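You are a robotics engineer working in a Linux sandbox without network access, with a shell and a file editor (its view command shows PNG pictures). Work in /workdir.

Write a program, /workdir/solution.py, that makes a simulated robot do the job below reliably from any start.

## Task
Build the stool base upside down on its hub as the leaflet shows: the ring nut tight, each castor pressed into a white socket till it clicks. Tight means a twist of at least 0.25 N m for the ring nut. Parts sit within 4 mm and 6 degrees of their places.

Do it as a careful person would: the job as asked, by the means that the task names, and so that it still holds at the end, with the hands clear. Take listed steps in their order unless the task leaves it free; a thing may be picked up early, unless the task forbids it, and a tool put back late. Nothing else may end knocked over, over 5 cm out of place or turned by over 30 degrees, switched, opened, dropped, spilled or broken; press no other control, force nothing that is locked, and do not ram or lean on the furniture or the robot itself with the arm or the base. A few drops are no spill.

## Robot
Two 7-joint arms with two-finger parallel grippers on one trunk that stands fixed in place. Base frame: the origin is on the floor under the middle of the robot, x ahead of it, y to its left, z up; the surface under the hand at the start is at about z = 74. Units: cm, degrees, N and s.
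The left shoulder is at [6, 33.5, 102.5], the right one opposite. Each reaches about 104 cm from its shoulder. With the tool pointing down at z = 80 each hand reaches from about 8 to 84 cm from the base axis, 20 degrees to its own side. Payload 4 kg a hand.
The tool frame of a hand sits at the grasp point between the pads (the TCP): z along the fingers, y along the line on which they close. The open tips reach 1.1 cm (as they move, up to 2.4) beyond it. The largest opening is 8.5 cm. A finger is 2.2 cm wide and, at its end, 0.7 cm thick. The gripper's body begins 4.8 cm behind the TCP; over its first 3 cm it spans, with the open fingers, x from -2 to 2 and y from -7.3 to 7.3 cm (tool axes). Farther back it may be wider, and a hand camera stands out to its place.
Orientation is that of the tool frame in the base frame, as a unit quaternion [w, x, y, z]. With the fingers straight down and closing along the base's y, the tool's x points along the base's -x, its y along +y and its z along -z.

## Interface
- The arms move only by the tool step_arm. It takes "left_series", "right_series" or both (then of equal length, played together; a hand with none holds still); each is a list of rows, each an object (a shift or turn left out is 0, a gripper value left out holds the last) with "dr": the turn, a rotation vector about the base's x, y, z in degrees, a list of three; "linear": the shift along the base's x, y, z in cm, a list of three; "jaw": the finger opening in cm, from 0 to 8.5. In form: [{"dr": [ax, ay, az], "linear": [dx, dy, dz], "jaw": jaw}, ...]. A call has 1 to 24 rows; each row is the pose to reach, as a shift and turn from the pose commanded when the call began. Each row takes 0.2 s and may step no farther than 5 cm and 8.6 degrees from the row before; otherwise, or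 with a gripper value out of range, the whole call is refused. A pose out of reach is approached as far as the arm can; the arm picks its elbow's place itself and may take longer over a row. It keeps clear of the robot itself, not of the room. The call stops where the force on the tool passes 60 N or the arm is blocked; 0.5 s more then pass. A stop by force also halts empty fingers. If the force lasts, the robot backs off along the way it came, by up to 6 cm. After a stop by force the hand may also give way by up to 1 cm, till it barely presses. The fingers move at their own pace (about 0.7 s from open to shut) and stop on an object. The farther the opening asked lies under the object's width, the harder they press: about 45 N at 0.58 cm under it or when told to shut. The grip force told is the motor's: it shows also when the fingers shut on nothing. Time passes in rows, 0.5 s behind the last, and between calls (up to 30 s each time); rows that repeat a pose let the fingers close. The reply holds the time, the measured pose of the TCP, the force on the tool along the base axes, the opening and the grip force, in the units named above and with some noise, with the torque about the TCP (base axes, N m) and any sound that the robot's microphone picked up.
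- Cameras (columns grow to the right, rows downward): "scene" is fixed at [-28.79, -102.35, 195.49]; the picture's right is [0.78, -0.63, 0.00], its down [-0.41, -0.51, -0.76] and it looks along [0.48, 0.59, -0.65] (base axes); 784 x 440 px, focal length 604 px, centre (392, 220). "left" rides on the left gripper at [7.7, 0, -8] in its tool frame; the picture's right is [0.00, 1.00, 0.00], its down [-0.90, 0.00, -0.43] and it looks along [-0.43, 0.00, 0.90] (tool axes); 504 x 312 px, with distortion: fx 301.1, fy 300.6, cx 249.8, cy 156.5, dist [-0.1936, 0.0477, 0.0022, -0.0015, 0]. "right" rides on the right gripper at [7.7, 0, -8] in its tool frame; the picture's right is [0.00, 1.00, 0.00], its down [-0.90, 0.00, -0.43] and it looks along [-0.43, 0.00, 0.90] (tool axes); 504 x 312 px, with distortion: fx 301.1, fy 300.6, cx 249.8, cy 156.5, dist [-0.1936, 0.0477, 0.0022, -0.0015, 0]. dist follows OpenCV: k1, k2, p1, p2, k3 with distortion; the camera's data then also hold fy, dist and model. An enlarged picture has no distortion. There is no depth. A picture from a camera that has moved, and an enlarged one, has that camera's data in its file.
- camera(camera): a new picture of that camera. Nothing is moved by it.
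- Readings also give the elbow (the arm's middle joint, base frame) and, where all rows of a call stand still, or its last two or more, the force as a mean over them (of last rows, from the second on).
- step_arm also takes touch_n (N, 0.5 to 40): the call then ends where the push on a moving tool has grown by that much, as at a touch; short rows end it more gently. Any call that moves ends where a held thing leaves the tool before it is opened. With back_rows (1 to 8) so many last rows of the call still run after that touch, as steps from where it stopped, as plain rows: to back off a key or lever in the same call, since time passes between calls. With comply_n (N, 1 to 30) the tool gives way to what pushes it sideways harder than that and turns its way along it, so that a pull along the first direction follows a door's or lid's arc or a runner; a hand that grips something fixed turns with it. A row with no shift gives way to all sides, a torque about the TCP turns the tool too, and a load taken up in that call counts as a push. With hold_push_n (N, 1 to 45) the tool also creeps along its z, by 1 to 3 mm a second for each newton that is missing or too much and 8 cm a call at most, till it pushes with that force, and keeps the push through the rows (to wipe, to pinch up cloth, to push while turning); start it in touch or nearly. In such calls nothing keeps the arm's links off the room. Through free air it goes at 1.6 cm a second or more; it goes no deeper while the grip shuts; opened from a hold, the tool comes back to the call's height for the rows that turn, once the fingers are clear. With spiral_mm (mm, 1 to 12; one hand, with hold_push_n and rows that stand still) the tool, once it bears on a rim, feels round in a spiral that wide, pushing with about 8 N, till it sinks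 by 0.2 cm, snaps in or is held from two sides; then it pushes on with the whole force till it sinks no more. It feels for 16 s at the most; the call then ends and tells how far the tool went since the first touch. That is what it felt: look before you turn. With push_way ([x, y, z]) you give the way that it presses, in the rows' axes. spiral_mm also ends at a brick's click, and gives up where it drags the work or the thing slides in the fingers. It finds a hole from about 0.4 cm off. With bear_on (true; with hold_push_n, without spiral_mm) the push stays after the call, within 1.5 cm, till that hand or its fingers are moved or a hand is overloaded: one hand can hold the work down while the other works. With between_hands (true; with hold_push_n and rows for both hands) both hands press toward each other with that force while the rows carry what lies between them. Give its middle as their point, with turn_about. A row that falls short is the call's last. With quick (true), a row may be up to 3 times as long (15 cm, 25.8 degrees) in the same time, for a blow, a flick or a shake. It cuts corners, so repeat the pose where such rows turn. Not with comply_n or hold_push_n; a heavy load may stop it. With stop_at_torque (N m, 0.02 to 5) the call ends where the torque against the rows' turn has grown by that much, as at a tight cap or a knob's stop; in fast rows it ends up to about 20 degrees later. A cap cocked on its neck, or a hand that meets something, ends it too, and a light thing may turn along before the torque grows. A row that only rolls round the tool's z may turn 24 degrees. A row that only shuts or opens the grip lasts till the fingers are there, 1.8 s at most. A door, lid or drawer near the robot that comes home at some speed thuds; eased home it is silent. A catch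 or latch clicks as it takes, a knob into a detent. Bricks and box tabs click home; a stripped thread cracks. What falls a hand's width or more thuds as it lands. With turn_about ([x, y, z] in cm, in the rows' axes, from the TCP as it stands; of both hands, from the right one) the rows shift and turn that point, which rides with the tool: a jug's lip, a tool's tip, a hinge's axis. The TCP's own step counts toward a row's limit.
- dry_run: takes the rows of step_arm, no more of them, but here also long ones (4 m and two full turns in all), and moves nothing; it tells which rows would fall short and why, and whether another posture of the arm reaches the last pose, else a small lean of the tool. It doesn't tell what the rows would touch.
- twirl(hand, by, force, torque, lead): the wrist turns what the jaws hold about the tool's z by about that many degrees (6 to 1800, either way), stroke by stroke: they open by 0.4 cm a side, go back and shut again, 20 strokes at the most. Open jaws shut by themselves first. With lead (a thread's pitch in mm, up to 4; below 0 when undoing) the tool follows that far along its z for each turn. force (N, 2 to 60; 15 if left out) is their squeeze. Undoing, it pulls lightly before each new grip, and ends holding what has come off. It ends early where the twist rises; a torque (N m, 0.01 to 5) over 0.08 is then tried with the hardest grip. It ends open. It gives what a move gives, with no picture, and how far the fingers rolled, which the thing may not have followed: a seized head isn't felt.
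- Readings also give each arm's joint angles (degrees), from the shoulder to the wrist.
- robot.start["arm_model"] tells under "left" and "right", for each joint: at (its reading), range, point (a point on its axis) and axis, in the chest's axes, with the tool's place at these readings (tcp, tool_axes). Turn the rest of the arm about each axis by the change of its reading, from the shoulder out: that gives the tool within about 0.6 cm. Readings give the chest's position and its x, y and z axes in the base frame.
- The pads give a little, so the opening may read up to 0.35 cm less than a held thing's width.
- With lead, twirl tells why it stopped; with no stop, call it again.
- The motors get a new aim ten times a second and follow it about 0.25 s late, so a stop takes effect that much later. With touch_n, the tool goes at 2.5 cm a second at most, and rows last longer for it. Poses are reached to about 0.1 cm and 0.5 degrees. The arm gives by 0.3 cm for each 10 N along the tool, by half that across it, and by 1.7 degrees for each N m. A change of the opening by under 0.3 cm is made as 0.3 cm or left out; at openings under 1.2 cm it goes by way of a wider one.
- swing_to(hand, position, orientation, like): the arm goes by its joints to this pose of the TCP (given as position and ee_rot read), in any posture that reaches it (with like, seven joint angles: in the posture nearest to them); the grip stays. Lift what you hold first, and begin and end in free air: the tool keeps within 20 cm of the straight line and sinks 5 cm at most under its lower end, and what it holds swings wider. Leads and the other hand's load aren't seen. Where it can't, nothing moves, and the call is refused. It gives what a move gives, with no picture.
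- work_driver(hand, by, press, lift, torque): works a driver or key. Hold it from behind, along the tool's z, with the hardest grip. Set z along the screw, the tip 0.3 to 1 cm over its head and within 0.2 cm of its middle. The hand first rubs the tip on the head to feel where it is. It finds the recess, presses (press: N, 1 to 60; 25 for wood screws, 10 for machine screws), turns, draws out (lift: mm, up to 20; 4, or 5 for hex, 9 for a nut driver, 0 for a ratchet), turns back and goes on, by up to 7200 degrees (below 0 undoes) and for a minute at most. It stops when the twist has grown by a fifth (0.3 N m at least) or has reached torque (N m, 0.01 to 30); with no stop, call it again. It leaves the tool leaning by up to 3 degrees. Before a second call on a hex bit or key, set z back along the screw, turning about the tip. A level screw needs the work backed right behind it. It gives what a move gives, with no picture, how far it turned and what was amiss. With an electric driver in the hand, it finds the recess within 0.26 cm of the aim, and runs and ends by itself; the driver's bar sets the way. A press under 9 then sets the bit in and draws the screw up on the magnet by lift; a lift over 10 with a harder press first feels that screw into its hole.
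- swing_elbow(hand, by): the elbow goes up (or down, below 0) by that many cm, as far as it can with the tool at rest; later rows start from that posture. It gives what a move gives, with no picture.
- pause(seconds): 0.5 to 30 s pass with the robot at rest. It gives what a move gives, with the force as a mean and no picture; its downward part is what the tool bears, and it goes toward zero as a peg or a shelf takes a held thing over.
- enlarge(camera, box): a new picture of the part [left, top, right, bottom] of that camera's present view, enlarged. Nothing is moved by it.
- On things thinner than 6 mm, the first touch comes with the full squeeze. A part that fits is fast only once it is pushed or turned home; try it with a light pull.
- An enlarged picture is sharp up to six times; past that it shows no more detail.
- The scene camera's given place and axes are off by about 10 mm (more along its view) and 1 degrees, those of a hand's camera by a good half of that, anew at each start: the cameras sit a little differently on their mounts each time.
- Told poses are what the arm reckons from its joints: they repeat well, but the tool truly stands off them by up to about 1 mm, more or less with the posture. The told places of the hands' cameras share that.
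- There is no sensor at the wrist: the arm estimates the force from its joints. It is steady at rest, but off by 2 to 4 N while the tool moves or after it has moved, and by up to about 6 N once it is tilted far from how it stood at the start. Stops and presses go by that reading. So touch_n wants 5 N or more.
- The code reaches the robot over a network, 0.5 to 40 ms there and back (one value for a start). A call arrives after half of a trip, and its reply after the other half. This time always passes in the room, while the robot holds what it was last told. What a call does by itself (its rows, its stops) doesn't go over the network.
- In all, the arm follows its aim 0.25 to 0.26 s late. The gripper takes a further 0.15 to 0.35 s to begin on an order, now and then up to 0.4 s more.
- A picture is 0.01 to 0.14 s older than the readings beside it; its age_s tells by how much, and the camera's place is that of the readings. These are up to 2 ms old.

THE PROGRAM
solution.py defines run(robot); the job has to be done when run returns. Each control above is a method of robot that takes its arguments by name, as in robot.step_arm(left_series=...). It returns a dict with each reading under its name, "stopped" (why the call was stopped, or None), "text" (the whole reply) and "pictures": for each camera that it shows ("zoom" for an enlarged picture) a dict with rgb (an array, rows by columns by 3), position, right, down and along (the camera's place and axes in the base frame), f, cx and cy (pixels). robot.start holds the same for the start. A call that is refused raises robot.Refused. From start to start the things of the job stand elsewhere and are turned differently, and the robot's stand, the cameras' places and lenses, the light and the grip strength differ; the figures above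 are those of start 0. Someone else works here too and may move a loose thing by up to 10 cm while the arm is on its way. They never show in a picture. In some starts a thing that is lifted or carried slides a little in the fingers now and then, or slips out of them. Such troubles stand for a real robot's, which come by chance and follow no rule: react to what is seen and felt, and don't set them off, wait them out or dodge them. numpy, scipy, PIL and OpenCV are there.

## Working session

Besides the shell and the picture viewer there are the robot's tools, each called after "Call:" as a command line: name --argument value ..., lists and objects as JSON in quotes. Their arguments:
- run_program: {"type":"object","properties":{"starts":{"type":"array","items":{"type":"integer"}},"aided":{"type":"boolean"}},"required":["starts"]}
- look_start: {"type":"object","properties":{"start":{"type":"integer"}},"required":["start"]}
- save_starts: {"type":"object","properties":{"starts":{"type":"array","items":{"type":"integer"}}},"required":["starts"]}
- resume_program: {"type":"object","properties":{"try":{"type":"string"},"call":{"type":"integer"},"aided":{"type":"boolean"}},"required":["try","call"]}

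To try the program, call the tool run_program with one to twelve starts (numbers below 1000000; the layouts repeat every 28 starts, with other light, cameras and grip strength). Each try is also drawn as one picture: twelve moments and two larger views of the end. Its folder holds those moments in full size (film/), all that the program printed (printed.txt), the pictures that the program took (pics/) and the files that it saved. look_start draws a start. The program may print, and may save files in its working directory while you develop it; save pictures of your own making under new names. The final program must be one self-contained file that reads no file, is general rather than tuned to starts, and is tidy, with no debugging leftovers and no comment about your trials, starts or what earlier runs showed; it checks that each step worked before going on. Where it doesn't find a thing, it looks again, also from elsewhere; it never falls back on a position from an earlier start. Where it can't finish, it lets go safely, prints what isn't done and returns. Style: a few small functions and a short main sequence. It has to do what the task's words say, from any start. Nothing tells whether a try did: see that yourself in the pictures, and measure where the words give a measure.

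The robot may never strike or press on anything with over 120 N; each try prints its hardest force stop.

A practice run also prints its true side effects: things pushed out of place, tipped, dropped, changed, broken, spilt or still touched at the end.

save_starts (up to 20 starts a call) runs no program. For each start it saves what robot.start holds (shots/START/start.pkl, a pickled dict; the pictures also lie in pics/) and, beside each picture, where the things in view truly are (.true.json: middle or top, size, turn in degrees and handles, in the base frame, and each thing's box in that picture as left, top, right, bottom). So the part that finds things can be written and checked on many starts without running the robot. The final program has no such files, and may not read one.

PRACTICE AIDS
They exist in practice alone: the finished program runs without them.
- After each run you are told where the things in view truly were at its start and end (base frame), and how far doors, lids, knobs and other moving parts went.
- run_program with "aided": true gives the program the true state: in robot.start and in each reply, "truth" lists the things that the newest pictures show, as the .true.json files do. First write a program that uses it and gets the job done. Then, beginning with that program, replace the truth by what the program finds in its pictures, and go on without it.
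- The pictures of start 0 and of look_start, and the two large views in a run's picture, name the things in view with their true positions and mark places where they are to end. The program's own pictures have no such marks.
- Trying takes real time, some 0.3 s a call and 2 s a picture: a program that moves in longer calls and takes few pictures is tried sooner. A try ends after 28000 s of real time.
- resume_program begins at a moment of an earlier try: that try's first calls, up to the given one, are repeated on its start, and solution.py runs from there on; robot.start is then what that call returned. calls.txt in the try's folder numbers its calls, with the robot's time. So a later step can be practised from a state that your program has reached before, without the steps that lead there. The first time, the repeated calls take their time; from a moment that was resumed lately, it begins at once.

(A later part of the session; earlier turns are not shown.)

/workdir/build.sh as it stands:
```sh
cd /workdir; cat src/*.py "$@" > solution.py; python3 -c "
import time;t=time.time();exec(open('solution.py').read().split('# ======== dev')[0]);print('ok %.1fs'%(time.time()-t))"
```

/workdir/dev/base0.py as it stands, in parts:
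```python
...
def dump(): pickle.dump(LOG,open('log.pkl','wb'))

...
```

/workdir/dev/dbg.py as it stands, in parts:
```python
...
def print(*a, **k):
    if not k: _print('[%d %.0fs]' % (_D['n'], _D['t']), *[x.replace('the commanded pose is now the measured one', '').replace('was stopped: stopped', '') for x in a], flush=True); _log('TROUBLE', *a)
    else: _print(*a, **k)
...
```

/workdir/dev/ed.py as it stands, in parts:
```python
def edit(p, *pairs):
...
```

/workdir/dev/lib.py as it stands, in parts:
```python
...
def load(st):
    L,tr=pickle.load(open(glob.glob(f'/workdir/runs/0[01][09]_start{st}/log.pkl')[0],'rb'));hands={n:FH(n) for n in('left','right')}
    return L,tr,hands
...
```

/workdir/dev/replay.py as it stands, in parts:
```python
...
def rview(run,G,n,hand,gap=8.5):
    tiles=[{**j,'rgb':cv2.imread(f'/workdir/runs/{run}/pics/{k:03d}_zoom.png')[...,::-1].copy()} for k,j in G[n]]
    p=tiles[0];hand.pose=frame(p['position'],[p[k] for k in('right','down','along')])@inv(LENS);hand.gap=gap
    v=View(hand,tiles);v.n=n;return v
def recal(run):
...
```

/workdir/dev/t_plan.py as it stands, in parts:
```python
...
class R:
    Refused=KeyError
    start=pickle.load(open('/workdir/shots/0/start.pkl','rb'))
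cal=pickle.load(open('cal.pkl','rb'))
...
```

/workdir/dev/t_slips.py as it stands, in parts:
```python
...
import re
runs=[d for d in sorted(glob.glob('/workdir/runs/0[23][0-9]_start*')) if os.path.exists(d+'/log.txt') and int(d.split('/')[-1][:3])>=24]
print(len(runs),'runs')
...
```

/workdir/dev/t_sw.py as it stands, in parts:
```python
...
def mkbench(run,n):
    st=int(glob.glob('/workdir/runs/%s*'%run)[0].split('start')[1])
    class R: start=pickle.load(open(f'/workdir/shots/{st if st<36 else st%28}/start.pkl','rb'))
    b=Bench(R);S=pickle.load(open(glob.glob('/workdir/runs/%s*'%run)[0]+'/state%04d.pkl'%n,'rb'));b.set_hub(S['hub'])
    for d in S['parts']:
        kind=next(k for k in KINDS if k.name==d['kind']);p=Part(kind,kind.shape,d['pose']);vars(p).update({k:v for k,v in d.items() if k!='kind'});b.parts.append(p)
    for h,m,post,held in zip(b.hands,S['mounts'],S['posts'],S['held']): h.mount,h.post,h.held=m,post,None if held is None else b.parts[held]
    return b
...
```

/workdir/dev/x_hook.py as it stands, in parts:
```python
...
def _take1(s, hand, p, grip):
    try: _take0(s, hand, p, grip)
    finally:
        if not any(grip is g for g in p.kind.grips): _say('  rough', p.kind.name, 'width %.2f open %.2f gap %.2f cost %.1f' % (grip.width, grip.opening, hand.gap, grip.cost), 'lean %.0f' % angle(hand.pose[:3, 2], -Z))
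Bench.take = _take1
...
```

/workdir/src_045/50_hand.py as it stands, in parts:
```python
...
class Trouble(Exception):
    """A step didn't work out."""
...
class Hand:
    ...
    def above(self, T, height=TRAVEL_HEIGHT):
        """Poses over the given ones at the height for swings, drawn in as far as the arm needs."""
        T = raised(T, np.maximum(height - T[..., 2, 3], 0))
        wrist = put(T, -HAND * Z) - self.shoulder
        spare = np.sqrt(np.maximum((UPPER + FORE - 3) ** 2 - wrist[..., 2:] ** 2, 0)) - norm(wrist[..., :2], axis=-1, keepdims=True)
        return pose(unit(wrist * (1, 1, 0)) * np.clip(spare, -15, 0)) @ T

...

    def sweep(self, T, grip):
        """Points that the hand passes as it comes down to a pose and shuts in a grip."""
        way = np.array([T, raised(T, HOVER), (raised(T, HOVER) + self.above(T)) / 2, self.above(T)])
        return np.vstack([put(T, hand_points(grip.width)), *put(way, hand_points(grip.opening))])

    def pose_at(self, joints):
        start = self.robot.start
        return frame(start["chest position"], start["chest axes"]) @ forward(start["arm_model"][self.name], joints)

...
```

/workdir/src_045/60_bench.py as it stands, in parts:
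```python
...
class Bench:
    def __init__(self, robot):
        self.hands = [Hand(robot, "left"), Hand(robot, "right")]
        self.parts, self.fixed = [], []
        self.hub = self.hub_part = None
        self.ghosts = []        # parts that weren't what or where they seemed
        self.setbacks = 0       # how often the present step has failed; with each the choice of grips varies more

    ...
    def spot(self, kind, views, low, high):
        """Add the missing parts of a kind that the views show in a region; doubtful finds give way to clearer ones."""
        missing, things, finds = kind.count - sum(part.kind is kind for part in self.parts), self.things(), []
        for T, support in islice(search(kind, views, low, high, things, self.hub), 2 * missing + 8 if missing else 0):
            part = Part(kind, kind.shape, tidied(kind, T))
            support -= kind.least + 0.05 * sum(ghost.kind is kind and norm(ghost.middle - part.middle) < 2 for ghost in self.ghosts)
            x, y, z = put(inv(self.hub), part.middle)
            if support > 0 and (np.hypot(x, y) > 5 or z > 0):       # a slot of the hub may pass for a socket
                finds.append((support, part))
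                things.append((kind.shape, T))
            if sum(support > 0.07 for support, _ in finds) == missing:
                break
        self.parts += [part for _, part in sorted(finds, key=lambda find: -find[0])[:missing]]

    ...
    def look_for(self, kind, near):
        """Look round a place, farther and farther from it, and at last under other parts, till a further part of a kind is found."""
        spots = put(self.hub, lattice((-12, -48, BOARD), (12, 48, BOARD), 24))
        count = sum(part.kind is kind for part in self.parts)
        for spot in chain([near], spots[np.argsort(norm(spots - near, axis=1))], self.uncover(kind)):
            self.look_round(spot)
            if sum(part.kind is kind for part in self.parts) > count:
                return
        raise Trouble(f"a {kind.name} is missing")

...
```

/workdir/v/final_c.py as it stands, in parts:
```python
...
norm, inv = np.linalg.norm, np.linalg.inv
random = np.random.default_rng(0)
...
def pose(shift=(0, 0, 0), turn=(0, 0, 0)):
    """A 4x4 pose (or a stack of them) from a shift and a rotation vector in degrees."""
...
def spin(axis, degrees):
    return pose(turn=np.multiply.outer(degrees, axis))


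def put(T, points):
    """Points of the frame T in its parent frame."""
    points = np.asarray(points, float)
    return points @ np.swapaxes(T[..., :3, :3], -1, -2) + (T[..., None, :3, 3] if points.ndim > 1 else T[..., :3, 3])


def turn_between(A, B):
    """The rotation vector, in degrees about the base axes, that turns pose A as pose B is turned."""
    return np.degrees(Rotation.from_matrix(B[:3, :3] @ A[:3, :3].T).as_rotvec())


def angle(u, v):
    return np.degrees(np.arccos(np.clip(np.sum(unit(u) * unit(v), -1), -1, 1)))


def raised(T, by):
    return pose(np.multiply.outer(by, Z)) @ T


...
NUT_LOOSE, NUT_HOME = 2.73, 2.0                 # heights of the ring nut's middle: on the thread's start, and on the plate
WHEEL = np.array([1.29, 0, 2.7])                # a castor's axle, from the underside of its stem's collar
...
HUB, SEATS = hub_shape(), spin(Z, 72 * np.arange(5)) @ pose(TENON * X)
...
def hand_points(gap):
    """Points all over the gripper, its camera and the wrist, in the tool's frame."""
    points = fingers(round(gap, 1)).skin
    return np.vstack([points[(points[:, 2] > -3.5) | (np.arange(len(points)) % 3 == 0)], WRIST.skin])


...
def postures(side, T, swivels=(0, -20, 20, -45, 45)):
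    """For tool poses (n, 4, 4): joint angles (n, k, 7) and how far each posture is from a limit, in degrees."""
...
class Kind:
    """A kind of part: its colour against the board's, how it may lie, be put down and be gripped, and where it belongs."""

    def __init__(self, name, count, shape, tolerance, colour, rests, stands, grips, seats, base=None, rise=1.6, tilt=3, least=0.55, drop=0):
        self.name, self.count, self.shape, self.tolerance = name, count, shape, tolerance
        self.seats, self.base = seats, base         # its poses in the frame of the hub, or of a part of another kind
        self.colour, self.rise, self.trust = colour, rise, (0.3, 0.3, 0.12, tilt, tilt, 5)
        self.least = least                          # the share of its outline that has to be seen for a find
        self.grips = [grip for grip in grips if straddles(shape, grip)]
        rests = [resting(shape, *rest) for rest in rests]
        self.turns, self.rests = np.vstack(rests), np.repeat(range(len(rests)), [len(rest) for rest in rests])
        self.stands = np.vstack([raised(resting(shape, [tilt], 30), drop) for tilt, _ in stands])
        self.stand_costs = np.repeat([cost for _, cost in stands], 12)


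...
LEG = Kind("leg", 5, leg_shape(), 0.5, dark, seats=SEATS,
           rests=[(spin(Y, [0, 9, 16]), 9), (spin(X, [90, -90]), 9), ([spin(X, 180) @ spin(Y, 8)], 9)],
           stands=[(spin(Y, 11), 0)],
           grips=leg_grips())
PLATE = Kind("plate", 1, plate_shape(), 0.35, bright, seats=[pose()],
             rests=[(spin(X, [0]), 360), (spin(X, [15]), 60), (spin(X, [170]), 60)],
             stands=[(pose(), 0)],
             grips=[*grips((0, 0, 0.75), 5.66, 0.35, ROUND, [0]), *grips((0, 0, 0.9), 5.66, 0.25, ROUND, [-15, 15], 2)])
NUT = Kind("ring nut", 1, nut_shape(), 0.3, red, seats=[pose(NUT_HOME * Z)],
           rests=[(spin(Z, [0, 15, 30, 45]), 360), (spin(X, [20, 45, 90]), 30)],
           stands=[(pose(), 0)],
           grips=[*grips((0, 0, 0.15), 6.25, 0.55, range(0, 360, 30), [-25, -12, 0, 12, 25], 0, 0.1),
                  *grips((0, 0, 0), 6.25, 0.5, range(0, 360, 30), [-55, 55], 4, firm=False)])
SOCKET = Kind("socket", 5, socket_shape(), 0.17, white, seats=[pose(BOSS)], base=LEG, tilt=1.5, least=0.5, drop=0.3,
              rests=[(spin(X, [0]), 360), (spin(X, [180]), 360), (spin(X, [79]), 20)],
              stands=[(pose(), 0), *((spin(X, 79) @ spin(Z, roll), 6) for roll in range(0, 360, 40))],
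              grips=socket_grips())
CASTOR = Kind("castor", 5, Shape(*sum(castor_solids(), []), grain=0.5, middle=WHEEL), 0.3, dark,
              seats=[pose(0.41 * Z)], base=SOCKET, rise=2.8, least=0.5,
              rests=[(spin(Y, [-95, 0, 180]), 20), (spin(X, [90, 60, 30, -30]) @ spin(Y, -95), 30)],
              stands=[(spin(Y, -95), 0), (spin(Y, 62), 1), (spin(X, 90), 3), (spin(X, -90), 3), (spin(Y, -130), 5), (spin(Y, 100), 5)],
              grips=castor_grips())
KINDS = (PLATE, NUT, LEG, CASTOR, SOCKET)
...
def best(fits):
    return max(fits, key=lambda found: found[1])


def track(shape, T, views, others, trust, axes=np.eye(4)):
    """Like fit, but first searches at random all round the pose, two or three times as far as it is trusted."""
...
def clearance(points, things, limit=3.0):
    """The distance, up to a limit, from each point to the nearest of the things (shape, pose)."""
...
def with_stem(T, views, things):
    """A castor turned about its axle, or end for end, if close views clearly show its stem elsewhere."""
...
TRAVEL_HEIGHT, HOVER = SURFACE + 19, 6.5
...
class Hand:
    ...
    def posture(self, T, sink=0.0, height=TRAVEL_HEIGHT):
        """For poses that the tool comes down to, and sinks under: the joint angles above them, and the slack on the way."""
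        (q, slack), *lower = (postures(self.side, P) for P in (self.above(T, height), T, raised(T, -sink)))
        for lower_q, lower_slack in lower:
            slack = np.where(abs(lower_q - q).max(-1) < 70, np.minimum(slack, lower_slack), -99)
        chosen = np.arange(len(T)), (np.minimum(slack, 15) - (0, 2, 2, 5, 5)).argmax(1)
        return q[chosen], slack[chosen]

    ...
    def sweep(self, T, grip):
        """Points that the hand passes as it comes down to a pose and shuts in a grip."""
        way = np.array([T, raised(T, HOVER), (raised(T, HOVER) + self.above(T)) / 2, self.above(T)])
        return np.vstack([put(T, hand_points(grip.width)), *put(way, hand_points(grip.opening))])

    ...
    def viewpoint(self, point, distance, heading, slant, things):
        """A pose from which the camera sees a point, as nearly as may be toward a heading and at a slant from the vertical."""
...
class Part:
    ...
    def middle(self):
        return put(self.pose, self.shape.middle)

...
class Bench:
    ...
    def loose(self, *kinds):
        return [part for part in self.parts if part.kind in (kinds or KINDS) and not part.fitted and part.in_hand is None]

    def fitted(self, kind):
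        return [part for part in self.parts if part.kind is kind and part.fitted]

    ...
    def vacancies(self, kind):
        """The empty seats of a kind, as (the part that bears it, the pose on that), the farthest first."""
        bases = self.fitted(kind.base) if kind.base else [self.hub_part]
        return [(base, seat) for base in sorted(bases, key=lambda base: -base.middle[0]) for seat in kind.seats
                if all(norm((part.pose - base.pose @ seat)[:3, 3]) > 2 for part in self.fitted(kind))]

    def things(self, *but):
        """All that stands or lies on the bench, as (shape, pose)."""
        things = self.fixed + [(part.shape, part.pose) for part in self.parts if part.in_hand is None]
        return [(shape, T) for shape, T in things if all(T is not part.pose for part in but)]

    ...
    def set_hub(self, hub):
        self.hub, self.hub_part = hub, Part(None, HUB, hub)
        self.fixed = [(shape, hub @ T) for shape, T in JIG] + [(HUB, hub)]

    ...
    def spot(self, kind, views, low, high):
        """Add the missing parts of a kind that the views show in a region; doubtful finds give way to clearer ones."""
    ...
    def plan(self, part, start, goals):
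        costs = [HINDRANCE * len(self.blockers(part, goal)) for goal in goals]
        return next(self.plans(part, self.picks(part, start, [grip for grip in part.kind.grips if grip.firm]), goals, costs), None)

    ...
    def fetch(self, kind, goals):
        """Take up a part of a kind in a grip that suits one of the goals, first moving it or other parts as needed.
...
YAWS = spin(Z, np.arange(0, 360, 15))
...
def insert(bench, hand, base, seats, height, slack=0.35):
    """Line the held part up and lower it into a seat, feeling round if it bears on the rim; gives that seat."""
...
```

```bash
cd /workdir/dev && cat > t_164.py <<'E'
from replay import *
run='046_start164';G,H,hub=recal(run);print(hub[:3,3])
class R: start=pickle.load(open('/workdir/shots/0/start.pkl','rb'))
b=Bench(R);b.set_hub(hub)
for h in b.hands: h.post=h.viewpoint(hub[:3,3]+2*Z,57,-72*h.side,56,b.bounds)
def add(kind,T,fitted=True): p=Part(kind,kind.shape,T);p.fitted=fitted;b.parts.append(p);return p
add(PLATE,hub);add(NUT,hub@NUT.seats[0]);socks=[]
for s in SEATS: l=add(LEG,hub@s);socks.append(add(SOCKET,l.pose@SOCKET.seats[0]))
for xy,yaw in (((72.9,29.2),-137),((51.1,23.3),-171),((85.4,11.4),-163),((72.8,-5.1),140)):
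    s=min(socks,key=lambda s:norm(s.middle[:2]-xy));add(CASTOR,pose(put(s.pose,.41*Z))@spin(Z,yaw))
V=[rview(run,G,n,H['right']) for n in (1135,1141,1147)]
near=b.fitted(CASTOR)[-1]
V2=[rview(run,G,n,H['right']) for n in (1104,1111,1118)]
for name,views in (('before',V2),('after 1',V),('after 3',[rview(run,G,n,H['right']) for n in (1193,1199,1206)])):
    T,s=best(track(CASTOR.shape,near.pose@spin(Z,a),views,b.things(near),CASTOR.trust) for a in range(0,360,30));print(name,'fitted castor',put(T,WHEEL),turn_between(pose(),T),'%.2f'%s)
m=np.array([66.9,-15,76.9]);b.spot(CASTOR,V,m-(4,4,0),m+(4,4,3));c=b.loose(CASTOR)[0];c.pose=with_stem(c.pose,V,b.things(c));print(c.middle,turn_between(pose(),c.pose))
socket,seat=b.vacancies(CASTOR)[0]
pickle.dump([(p.kind.name,p.pose,p.fitted) for p in b.parts],open('s164.pkl','wb'))
for b.setbacks in (0,1,2,3,3):
    p=b.plan(c,c.pose,socket.pose@seat@YAWS);T=c.pose@p.grip.pose;Hv=raised(T,HOVER)
    print(b.setbacks,p.hand.name,'cost %.1f'%p.cost,'hover',Hv[:3,3],'z',Hv[:3,2],'x',Hv[:3,0],'lean %.0f'%angle(T[:3,2],-Z),
      'planned room %.2f'%clearance(p.hand.sweep(T,p.grip),b.things(c)).min(),
      'open at hover %.2f'%clearance(put(Hv,hand_points(8.5)),b.things(c)).min(),
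      'between %.2f'%clearance(put(raised(T,np.arange(0,7,.5)),hand_points(p.grip.opening)),b.things(c)).min(), 'q',postures(p.hand.side,Hv[None])[0][0,0].round(), 'slack',p.hand.posture(Hv[None],HOVER)[1])
E
python t_164.py
```

```text
[67.55 12.03 79.  ]
before fitted castor [72.2  -5.28 84.48] [  0.74  -0.21 137.05] 0.71
after 1 fitted castor [72.24 -5.21 84.52] [  3.    -4.88 139.46] 0.72
after 3 fitted castor [72.49 -5.14 84.53] [ -3.51  -2.03 140.11] 0.71
[ 66.42 -13.78  76.98] [-52.7  -84.71 -50.04]
0 left cost 4.3 hover [ 66.08 -13.08  83.94] z [ 0.37 -0.78 -0.51] x [ 0.19 -0.47  0.86] lean 59 planned room 0.32 open at hover -0.54 between -0.04 q [  24.   57.   -0.   88. -114.   37.  144.] slack [22.37]
1 left cost 4.6 hover [ 66.08 -13.08  83.94] z [ 0.37 -0.78 -0.51] x [ 0.19 -0.47  0.86] lean 59 planned room 0.32 open at hover -0.54 between -0.04 q [  24.   57.   -0.   88. -114.   37.  144.] slack [22.37]
2 left cost 4.4 hover [ 66.08 -13.08  83.94] z [ 0.37 -0.78 -0.51] x [ 0.19 -0.47  0.86] lean 59 planned room 0.32 open at hover -0.54 between -0.04 q [  24.   57.   -0.   88. -114.   37.  144.] slack [22.37]
3 right cost 5.4 hover [ 66.08 -13.08  83.94] z [ 0.37 -0.78 -0.51] x [ 0.19 -0.47  0.86] lean 59 planned room 0.32 open at hover -0.54 between -0.04 q [  42.   69.   -0.   55.   56.   85. -129.] slack [14.12]
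3 right cost 6.4 hover [ 66.08 -13.08  83.94] z [ 0.37 -0.78 -0.51] x [ 0.19 -0.47  0.86] lean 59 planned room 0.32 open at hover -0.54 between -0.04 q [  42.   69.   -0.   55.   56.   85. -129.] slack [14.12]
```

```bash
cd /workdir && cp -r src src_046 && python - <<'E'
import sys; sys.path.insert(0,'dev')
from ed import edit
edit('src/50_hand.py',
 (('    def sweep(self, T, grip):','    def pose_at'),
'''    def sweep(self, T, grip):
        """Points that the hand passes as it comes down wide open to hover over a pose, goes on to that and shuts in a grip."""
        top, low = self.above(T), raised(T, [HOVER, HOVER / 2, 0])
        high = np.array([top, (top + low[0]) / 2, low[0]])
        return np.vstack([*put(high, hand_points(8.5)), *put(low, hand_points(grip.opening)), put(T, hand_points(grip.width))])

'''))
edit('src/60_bench.py',
 ('''        self.setbacks = 0 ''','''        self.leniency = 0.0     # how much fainter a find may be, once searches have been in vain
        self.setbacks = 0 '''),
 ('''            support -= kind.least + 0.05 * sum(ghost.kind is kind and norm(ghost.middle - part.middle) < 2 for ghost in self.ghosts)
''','''            doubts = sum(ghost.kind is kind and norm(ghost.middle - part.middle) < 2 for ghost in self.ghosts)
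            support -= kind.least - self.leniency + 0.05 * doubts
'''),
 ('''        raise Trouble(f"a {kind.name} is missing")''','''        self.leniency = min(self.leniency + 0.04, 0.08)
        raise Trouble(f"a {kind.name} is missing")'''))
E
diff -r src_046 src; cd dev; python t_164.py | tail -5; cat > t_sweep.py <<'E'
from t_sw import *
import re
new=Hand.sweep
def old(self,T,grip):
    way=np.array([T,raised(T,HOVER),(raised(T,HOVER)+self.above(T))/2,self.above(T)])
    return np.vstack([put(T,hand_points(grip.width)),*put(way,hand_points(grip.opening))])
jobs=[]
for d in sorted(glob.glob('../runs/03[789]_*')):
    if not os.path.exists(d+'/log.txt'): continue
    for l in open(d+'/log.txt'):
        if m:=re.match(r'\[(\d+) .*\] FETCH (.*)',l): jobs.append((os.path.basename(d),int(m[1]),m[2]))
rng=np.random.default_rng(1);rng.shuffle(jobs);t0=time.time()
for run,n,name in jobs[int(sys.argv[1])::2]:
    if time.time()-t0>480: break
    n=int(n);b=mkbench(run,n);kind=next(k for k in KINDS if k.name==name)
    if not b.loose(kind) or not b.vacancies(kind): continue
    base,seat=b.vacancies(kind)[0]
    goals={LEG:lambda:np.array([b.hub@s for _,s in b.vacancies(LEG)]),PLATE:lambda:b.hub@YAWS,NUT:lambda:b.hub@raised(YAWS,NUT_LOOSE+.2),SOCKET:lambda:base.pose@raised(seat@YAWS,1),CASTOR:lambda:base.pose@seat@YAWS}[kind]()
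    p=b.loose(kind)[rng.integers(len(b.loose(kind)))];out=[]
    for Hand.sweep in (old,new):
        t=time.time();q=b.plan(p,p.pose,goals);out+=[q.cost if q else 999,time.time()-t]
    print(run,n,name.replace(' ','_'),'%.1f %.1f %.1f %.1f'%tuple(out),flush=True)
E
(python t_sweep.py 0 > sw0.txt 2>&1 & python t_sweep.py 1 > sw1.txt 2>&1; wait); cat sw0.txt sw1.txt | awk '{n++; a+=$5; b+=$7; if ($4<999) f0++; if ($6<999) f1++; if ($6-$4>2) print} END {print n" states; feasible old",f0,"new",f1,"; time old",a,"new",b}'
```

```text
diff -r src_046/50_hand.py src/50_hand.py
90,92c90,93
<         """Points that the hand passes as it comes down to a pose and shuts in a grip."""
<         way = np.array([T, raised(T, HOVER), (raised(T, HOVER) + self.above(T)) / 2, self.above(T)])
<         return np.vstack([put(T, hand_points(grip.width)), *put(way, hand_points(grip.opening))])
---
>         """Points that the hand passes as it comes down wide open to hover over a pose, goes on to that and shuts in a grip."""
>         top, low = self.above(T), raised(T, [HOVER, HOVER / 2, 0])
>         high = np.array([top, (top + low[0]) / 2, low[0]])
>         return np.vstack([*put(high, hand_points(8.5)), *put(low, hand_points(grip.opening)), put(T, hand_points(grip.width))])
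diff -r src_046/60_bench.py src/60_bench.py
27a28
>         self.leniency = 0.0     # how much fainter a find may be, once searches have been in vain
130c131,132
<             support -= kind.least + 0.05 * sum(ghost.kind is kind and norm(ghost.middle - part.middle) < 2 for ghost in self.ghosts)
---
>             doubts = sum(ghost.kind is kind and norm(ghost.middle - part.middle) < 2 for ghost in self.ghosts)
>             support -= kind.least - self.leniency + 0.05 * doubts
171a174
>         self.leniency = min(self.leniency + 0.04, 0.08)
[67.55 12.03 79.  ]
before fitted castor [72.2  -5.28 84.49] [  0.98  -0.43 137.23] 0.70
after 1 fitted castor [72.24 -5.21 84.52] [  2.34  -4.64 139.48] 0.73
after 3 fitted castor [72.51 -5.12 84.52] [ -3.9   -2.46 139.13] 0.71
[ 66.41 -13.78  76.98] [-52.84 -84.59 -49.82]
644 states; feasible old 505 new 505 ; time old 381.5 new 477.3Traceback (most recent call last):
  File "/workdir/dev/t_164.py", line 20, in <module>
    p=b.plan(c,c.pose,socket.pose@seat@YAWS);T=c.pose@p.grip.pose;Hv=raised(T,HOVER)
                                                      ^^^^^^
AttributeError: 'NoneType' object has no attribute 'grip'
```

```bash
cd /workdir/dev && python - <<'E'
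from replay import *
G,H,hub=recal('046_start164')
class R: start=pickle.load(open('/workdir/shots/0/start.pkl','rb'))
b=Bench(R);b.set_hub(hub)
for h in b.hands: h.post=h.viewpoint(hub[:3,3]+2*Z,57,-72*h.side,56,b.bounds)
for name,T,f in pickle.load(open('s164.pkl','rb')):
    k=next(k for k in KINDS if k.name==name);p=Part(k,k.shape,T);p.fitted=f;b.parts.append(p)
c=b.loose(CASTOR)[0];socket,seat=b.vacancies(CASTOR)[0];goals=socket.pose@seat@YAWS
def grab(plan):
    T=c.pose@plan.grip.pose;print('grab',plan.hand.name,'cost %.1f'%plan.cost,'lean %.0f'%angle(T[:3,2],-Z),'room %.2f'%clearance(plan.hand.sweep(T,plan.grip),b.things(c)).min());return True
def put_down(hand,goal): c.pose,c.handled=goal,True;print('put down',c.middle,turn_between(pose(),goal))
b.grab,b.put_down=grab,put_down
t=time.time();p=b.fetch(CASTOR,goals);print('ok',p.hand.name,'%.0fs'%(time.time()-t))
E
cd /workdir && bash build.sh && cp solution.py v/final_d.py && python -m py_compile solution.py && diff v/final_c.py solution.py | wc -l
```

```text
grab right cost 0.9 lean 4 room 0.70
put down [52.55 11.94 76.9 ] [ -0. -95.  -0.]
grab right cost 3.2 lean 51 room 0.51
ok right 11s
ok 3.8s
18
```

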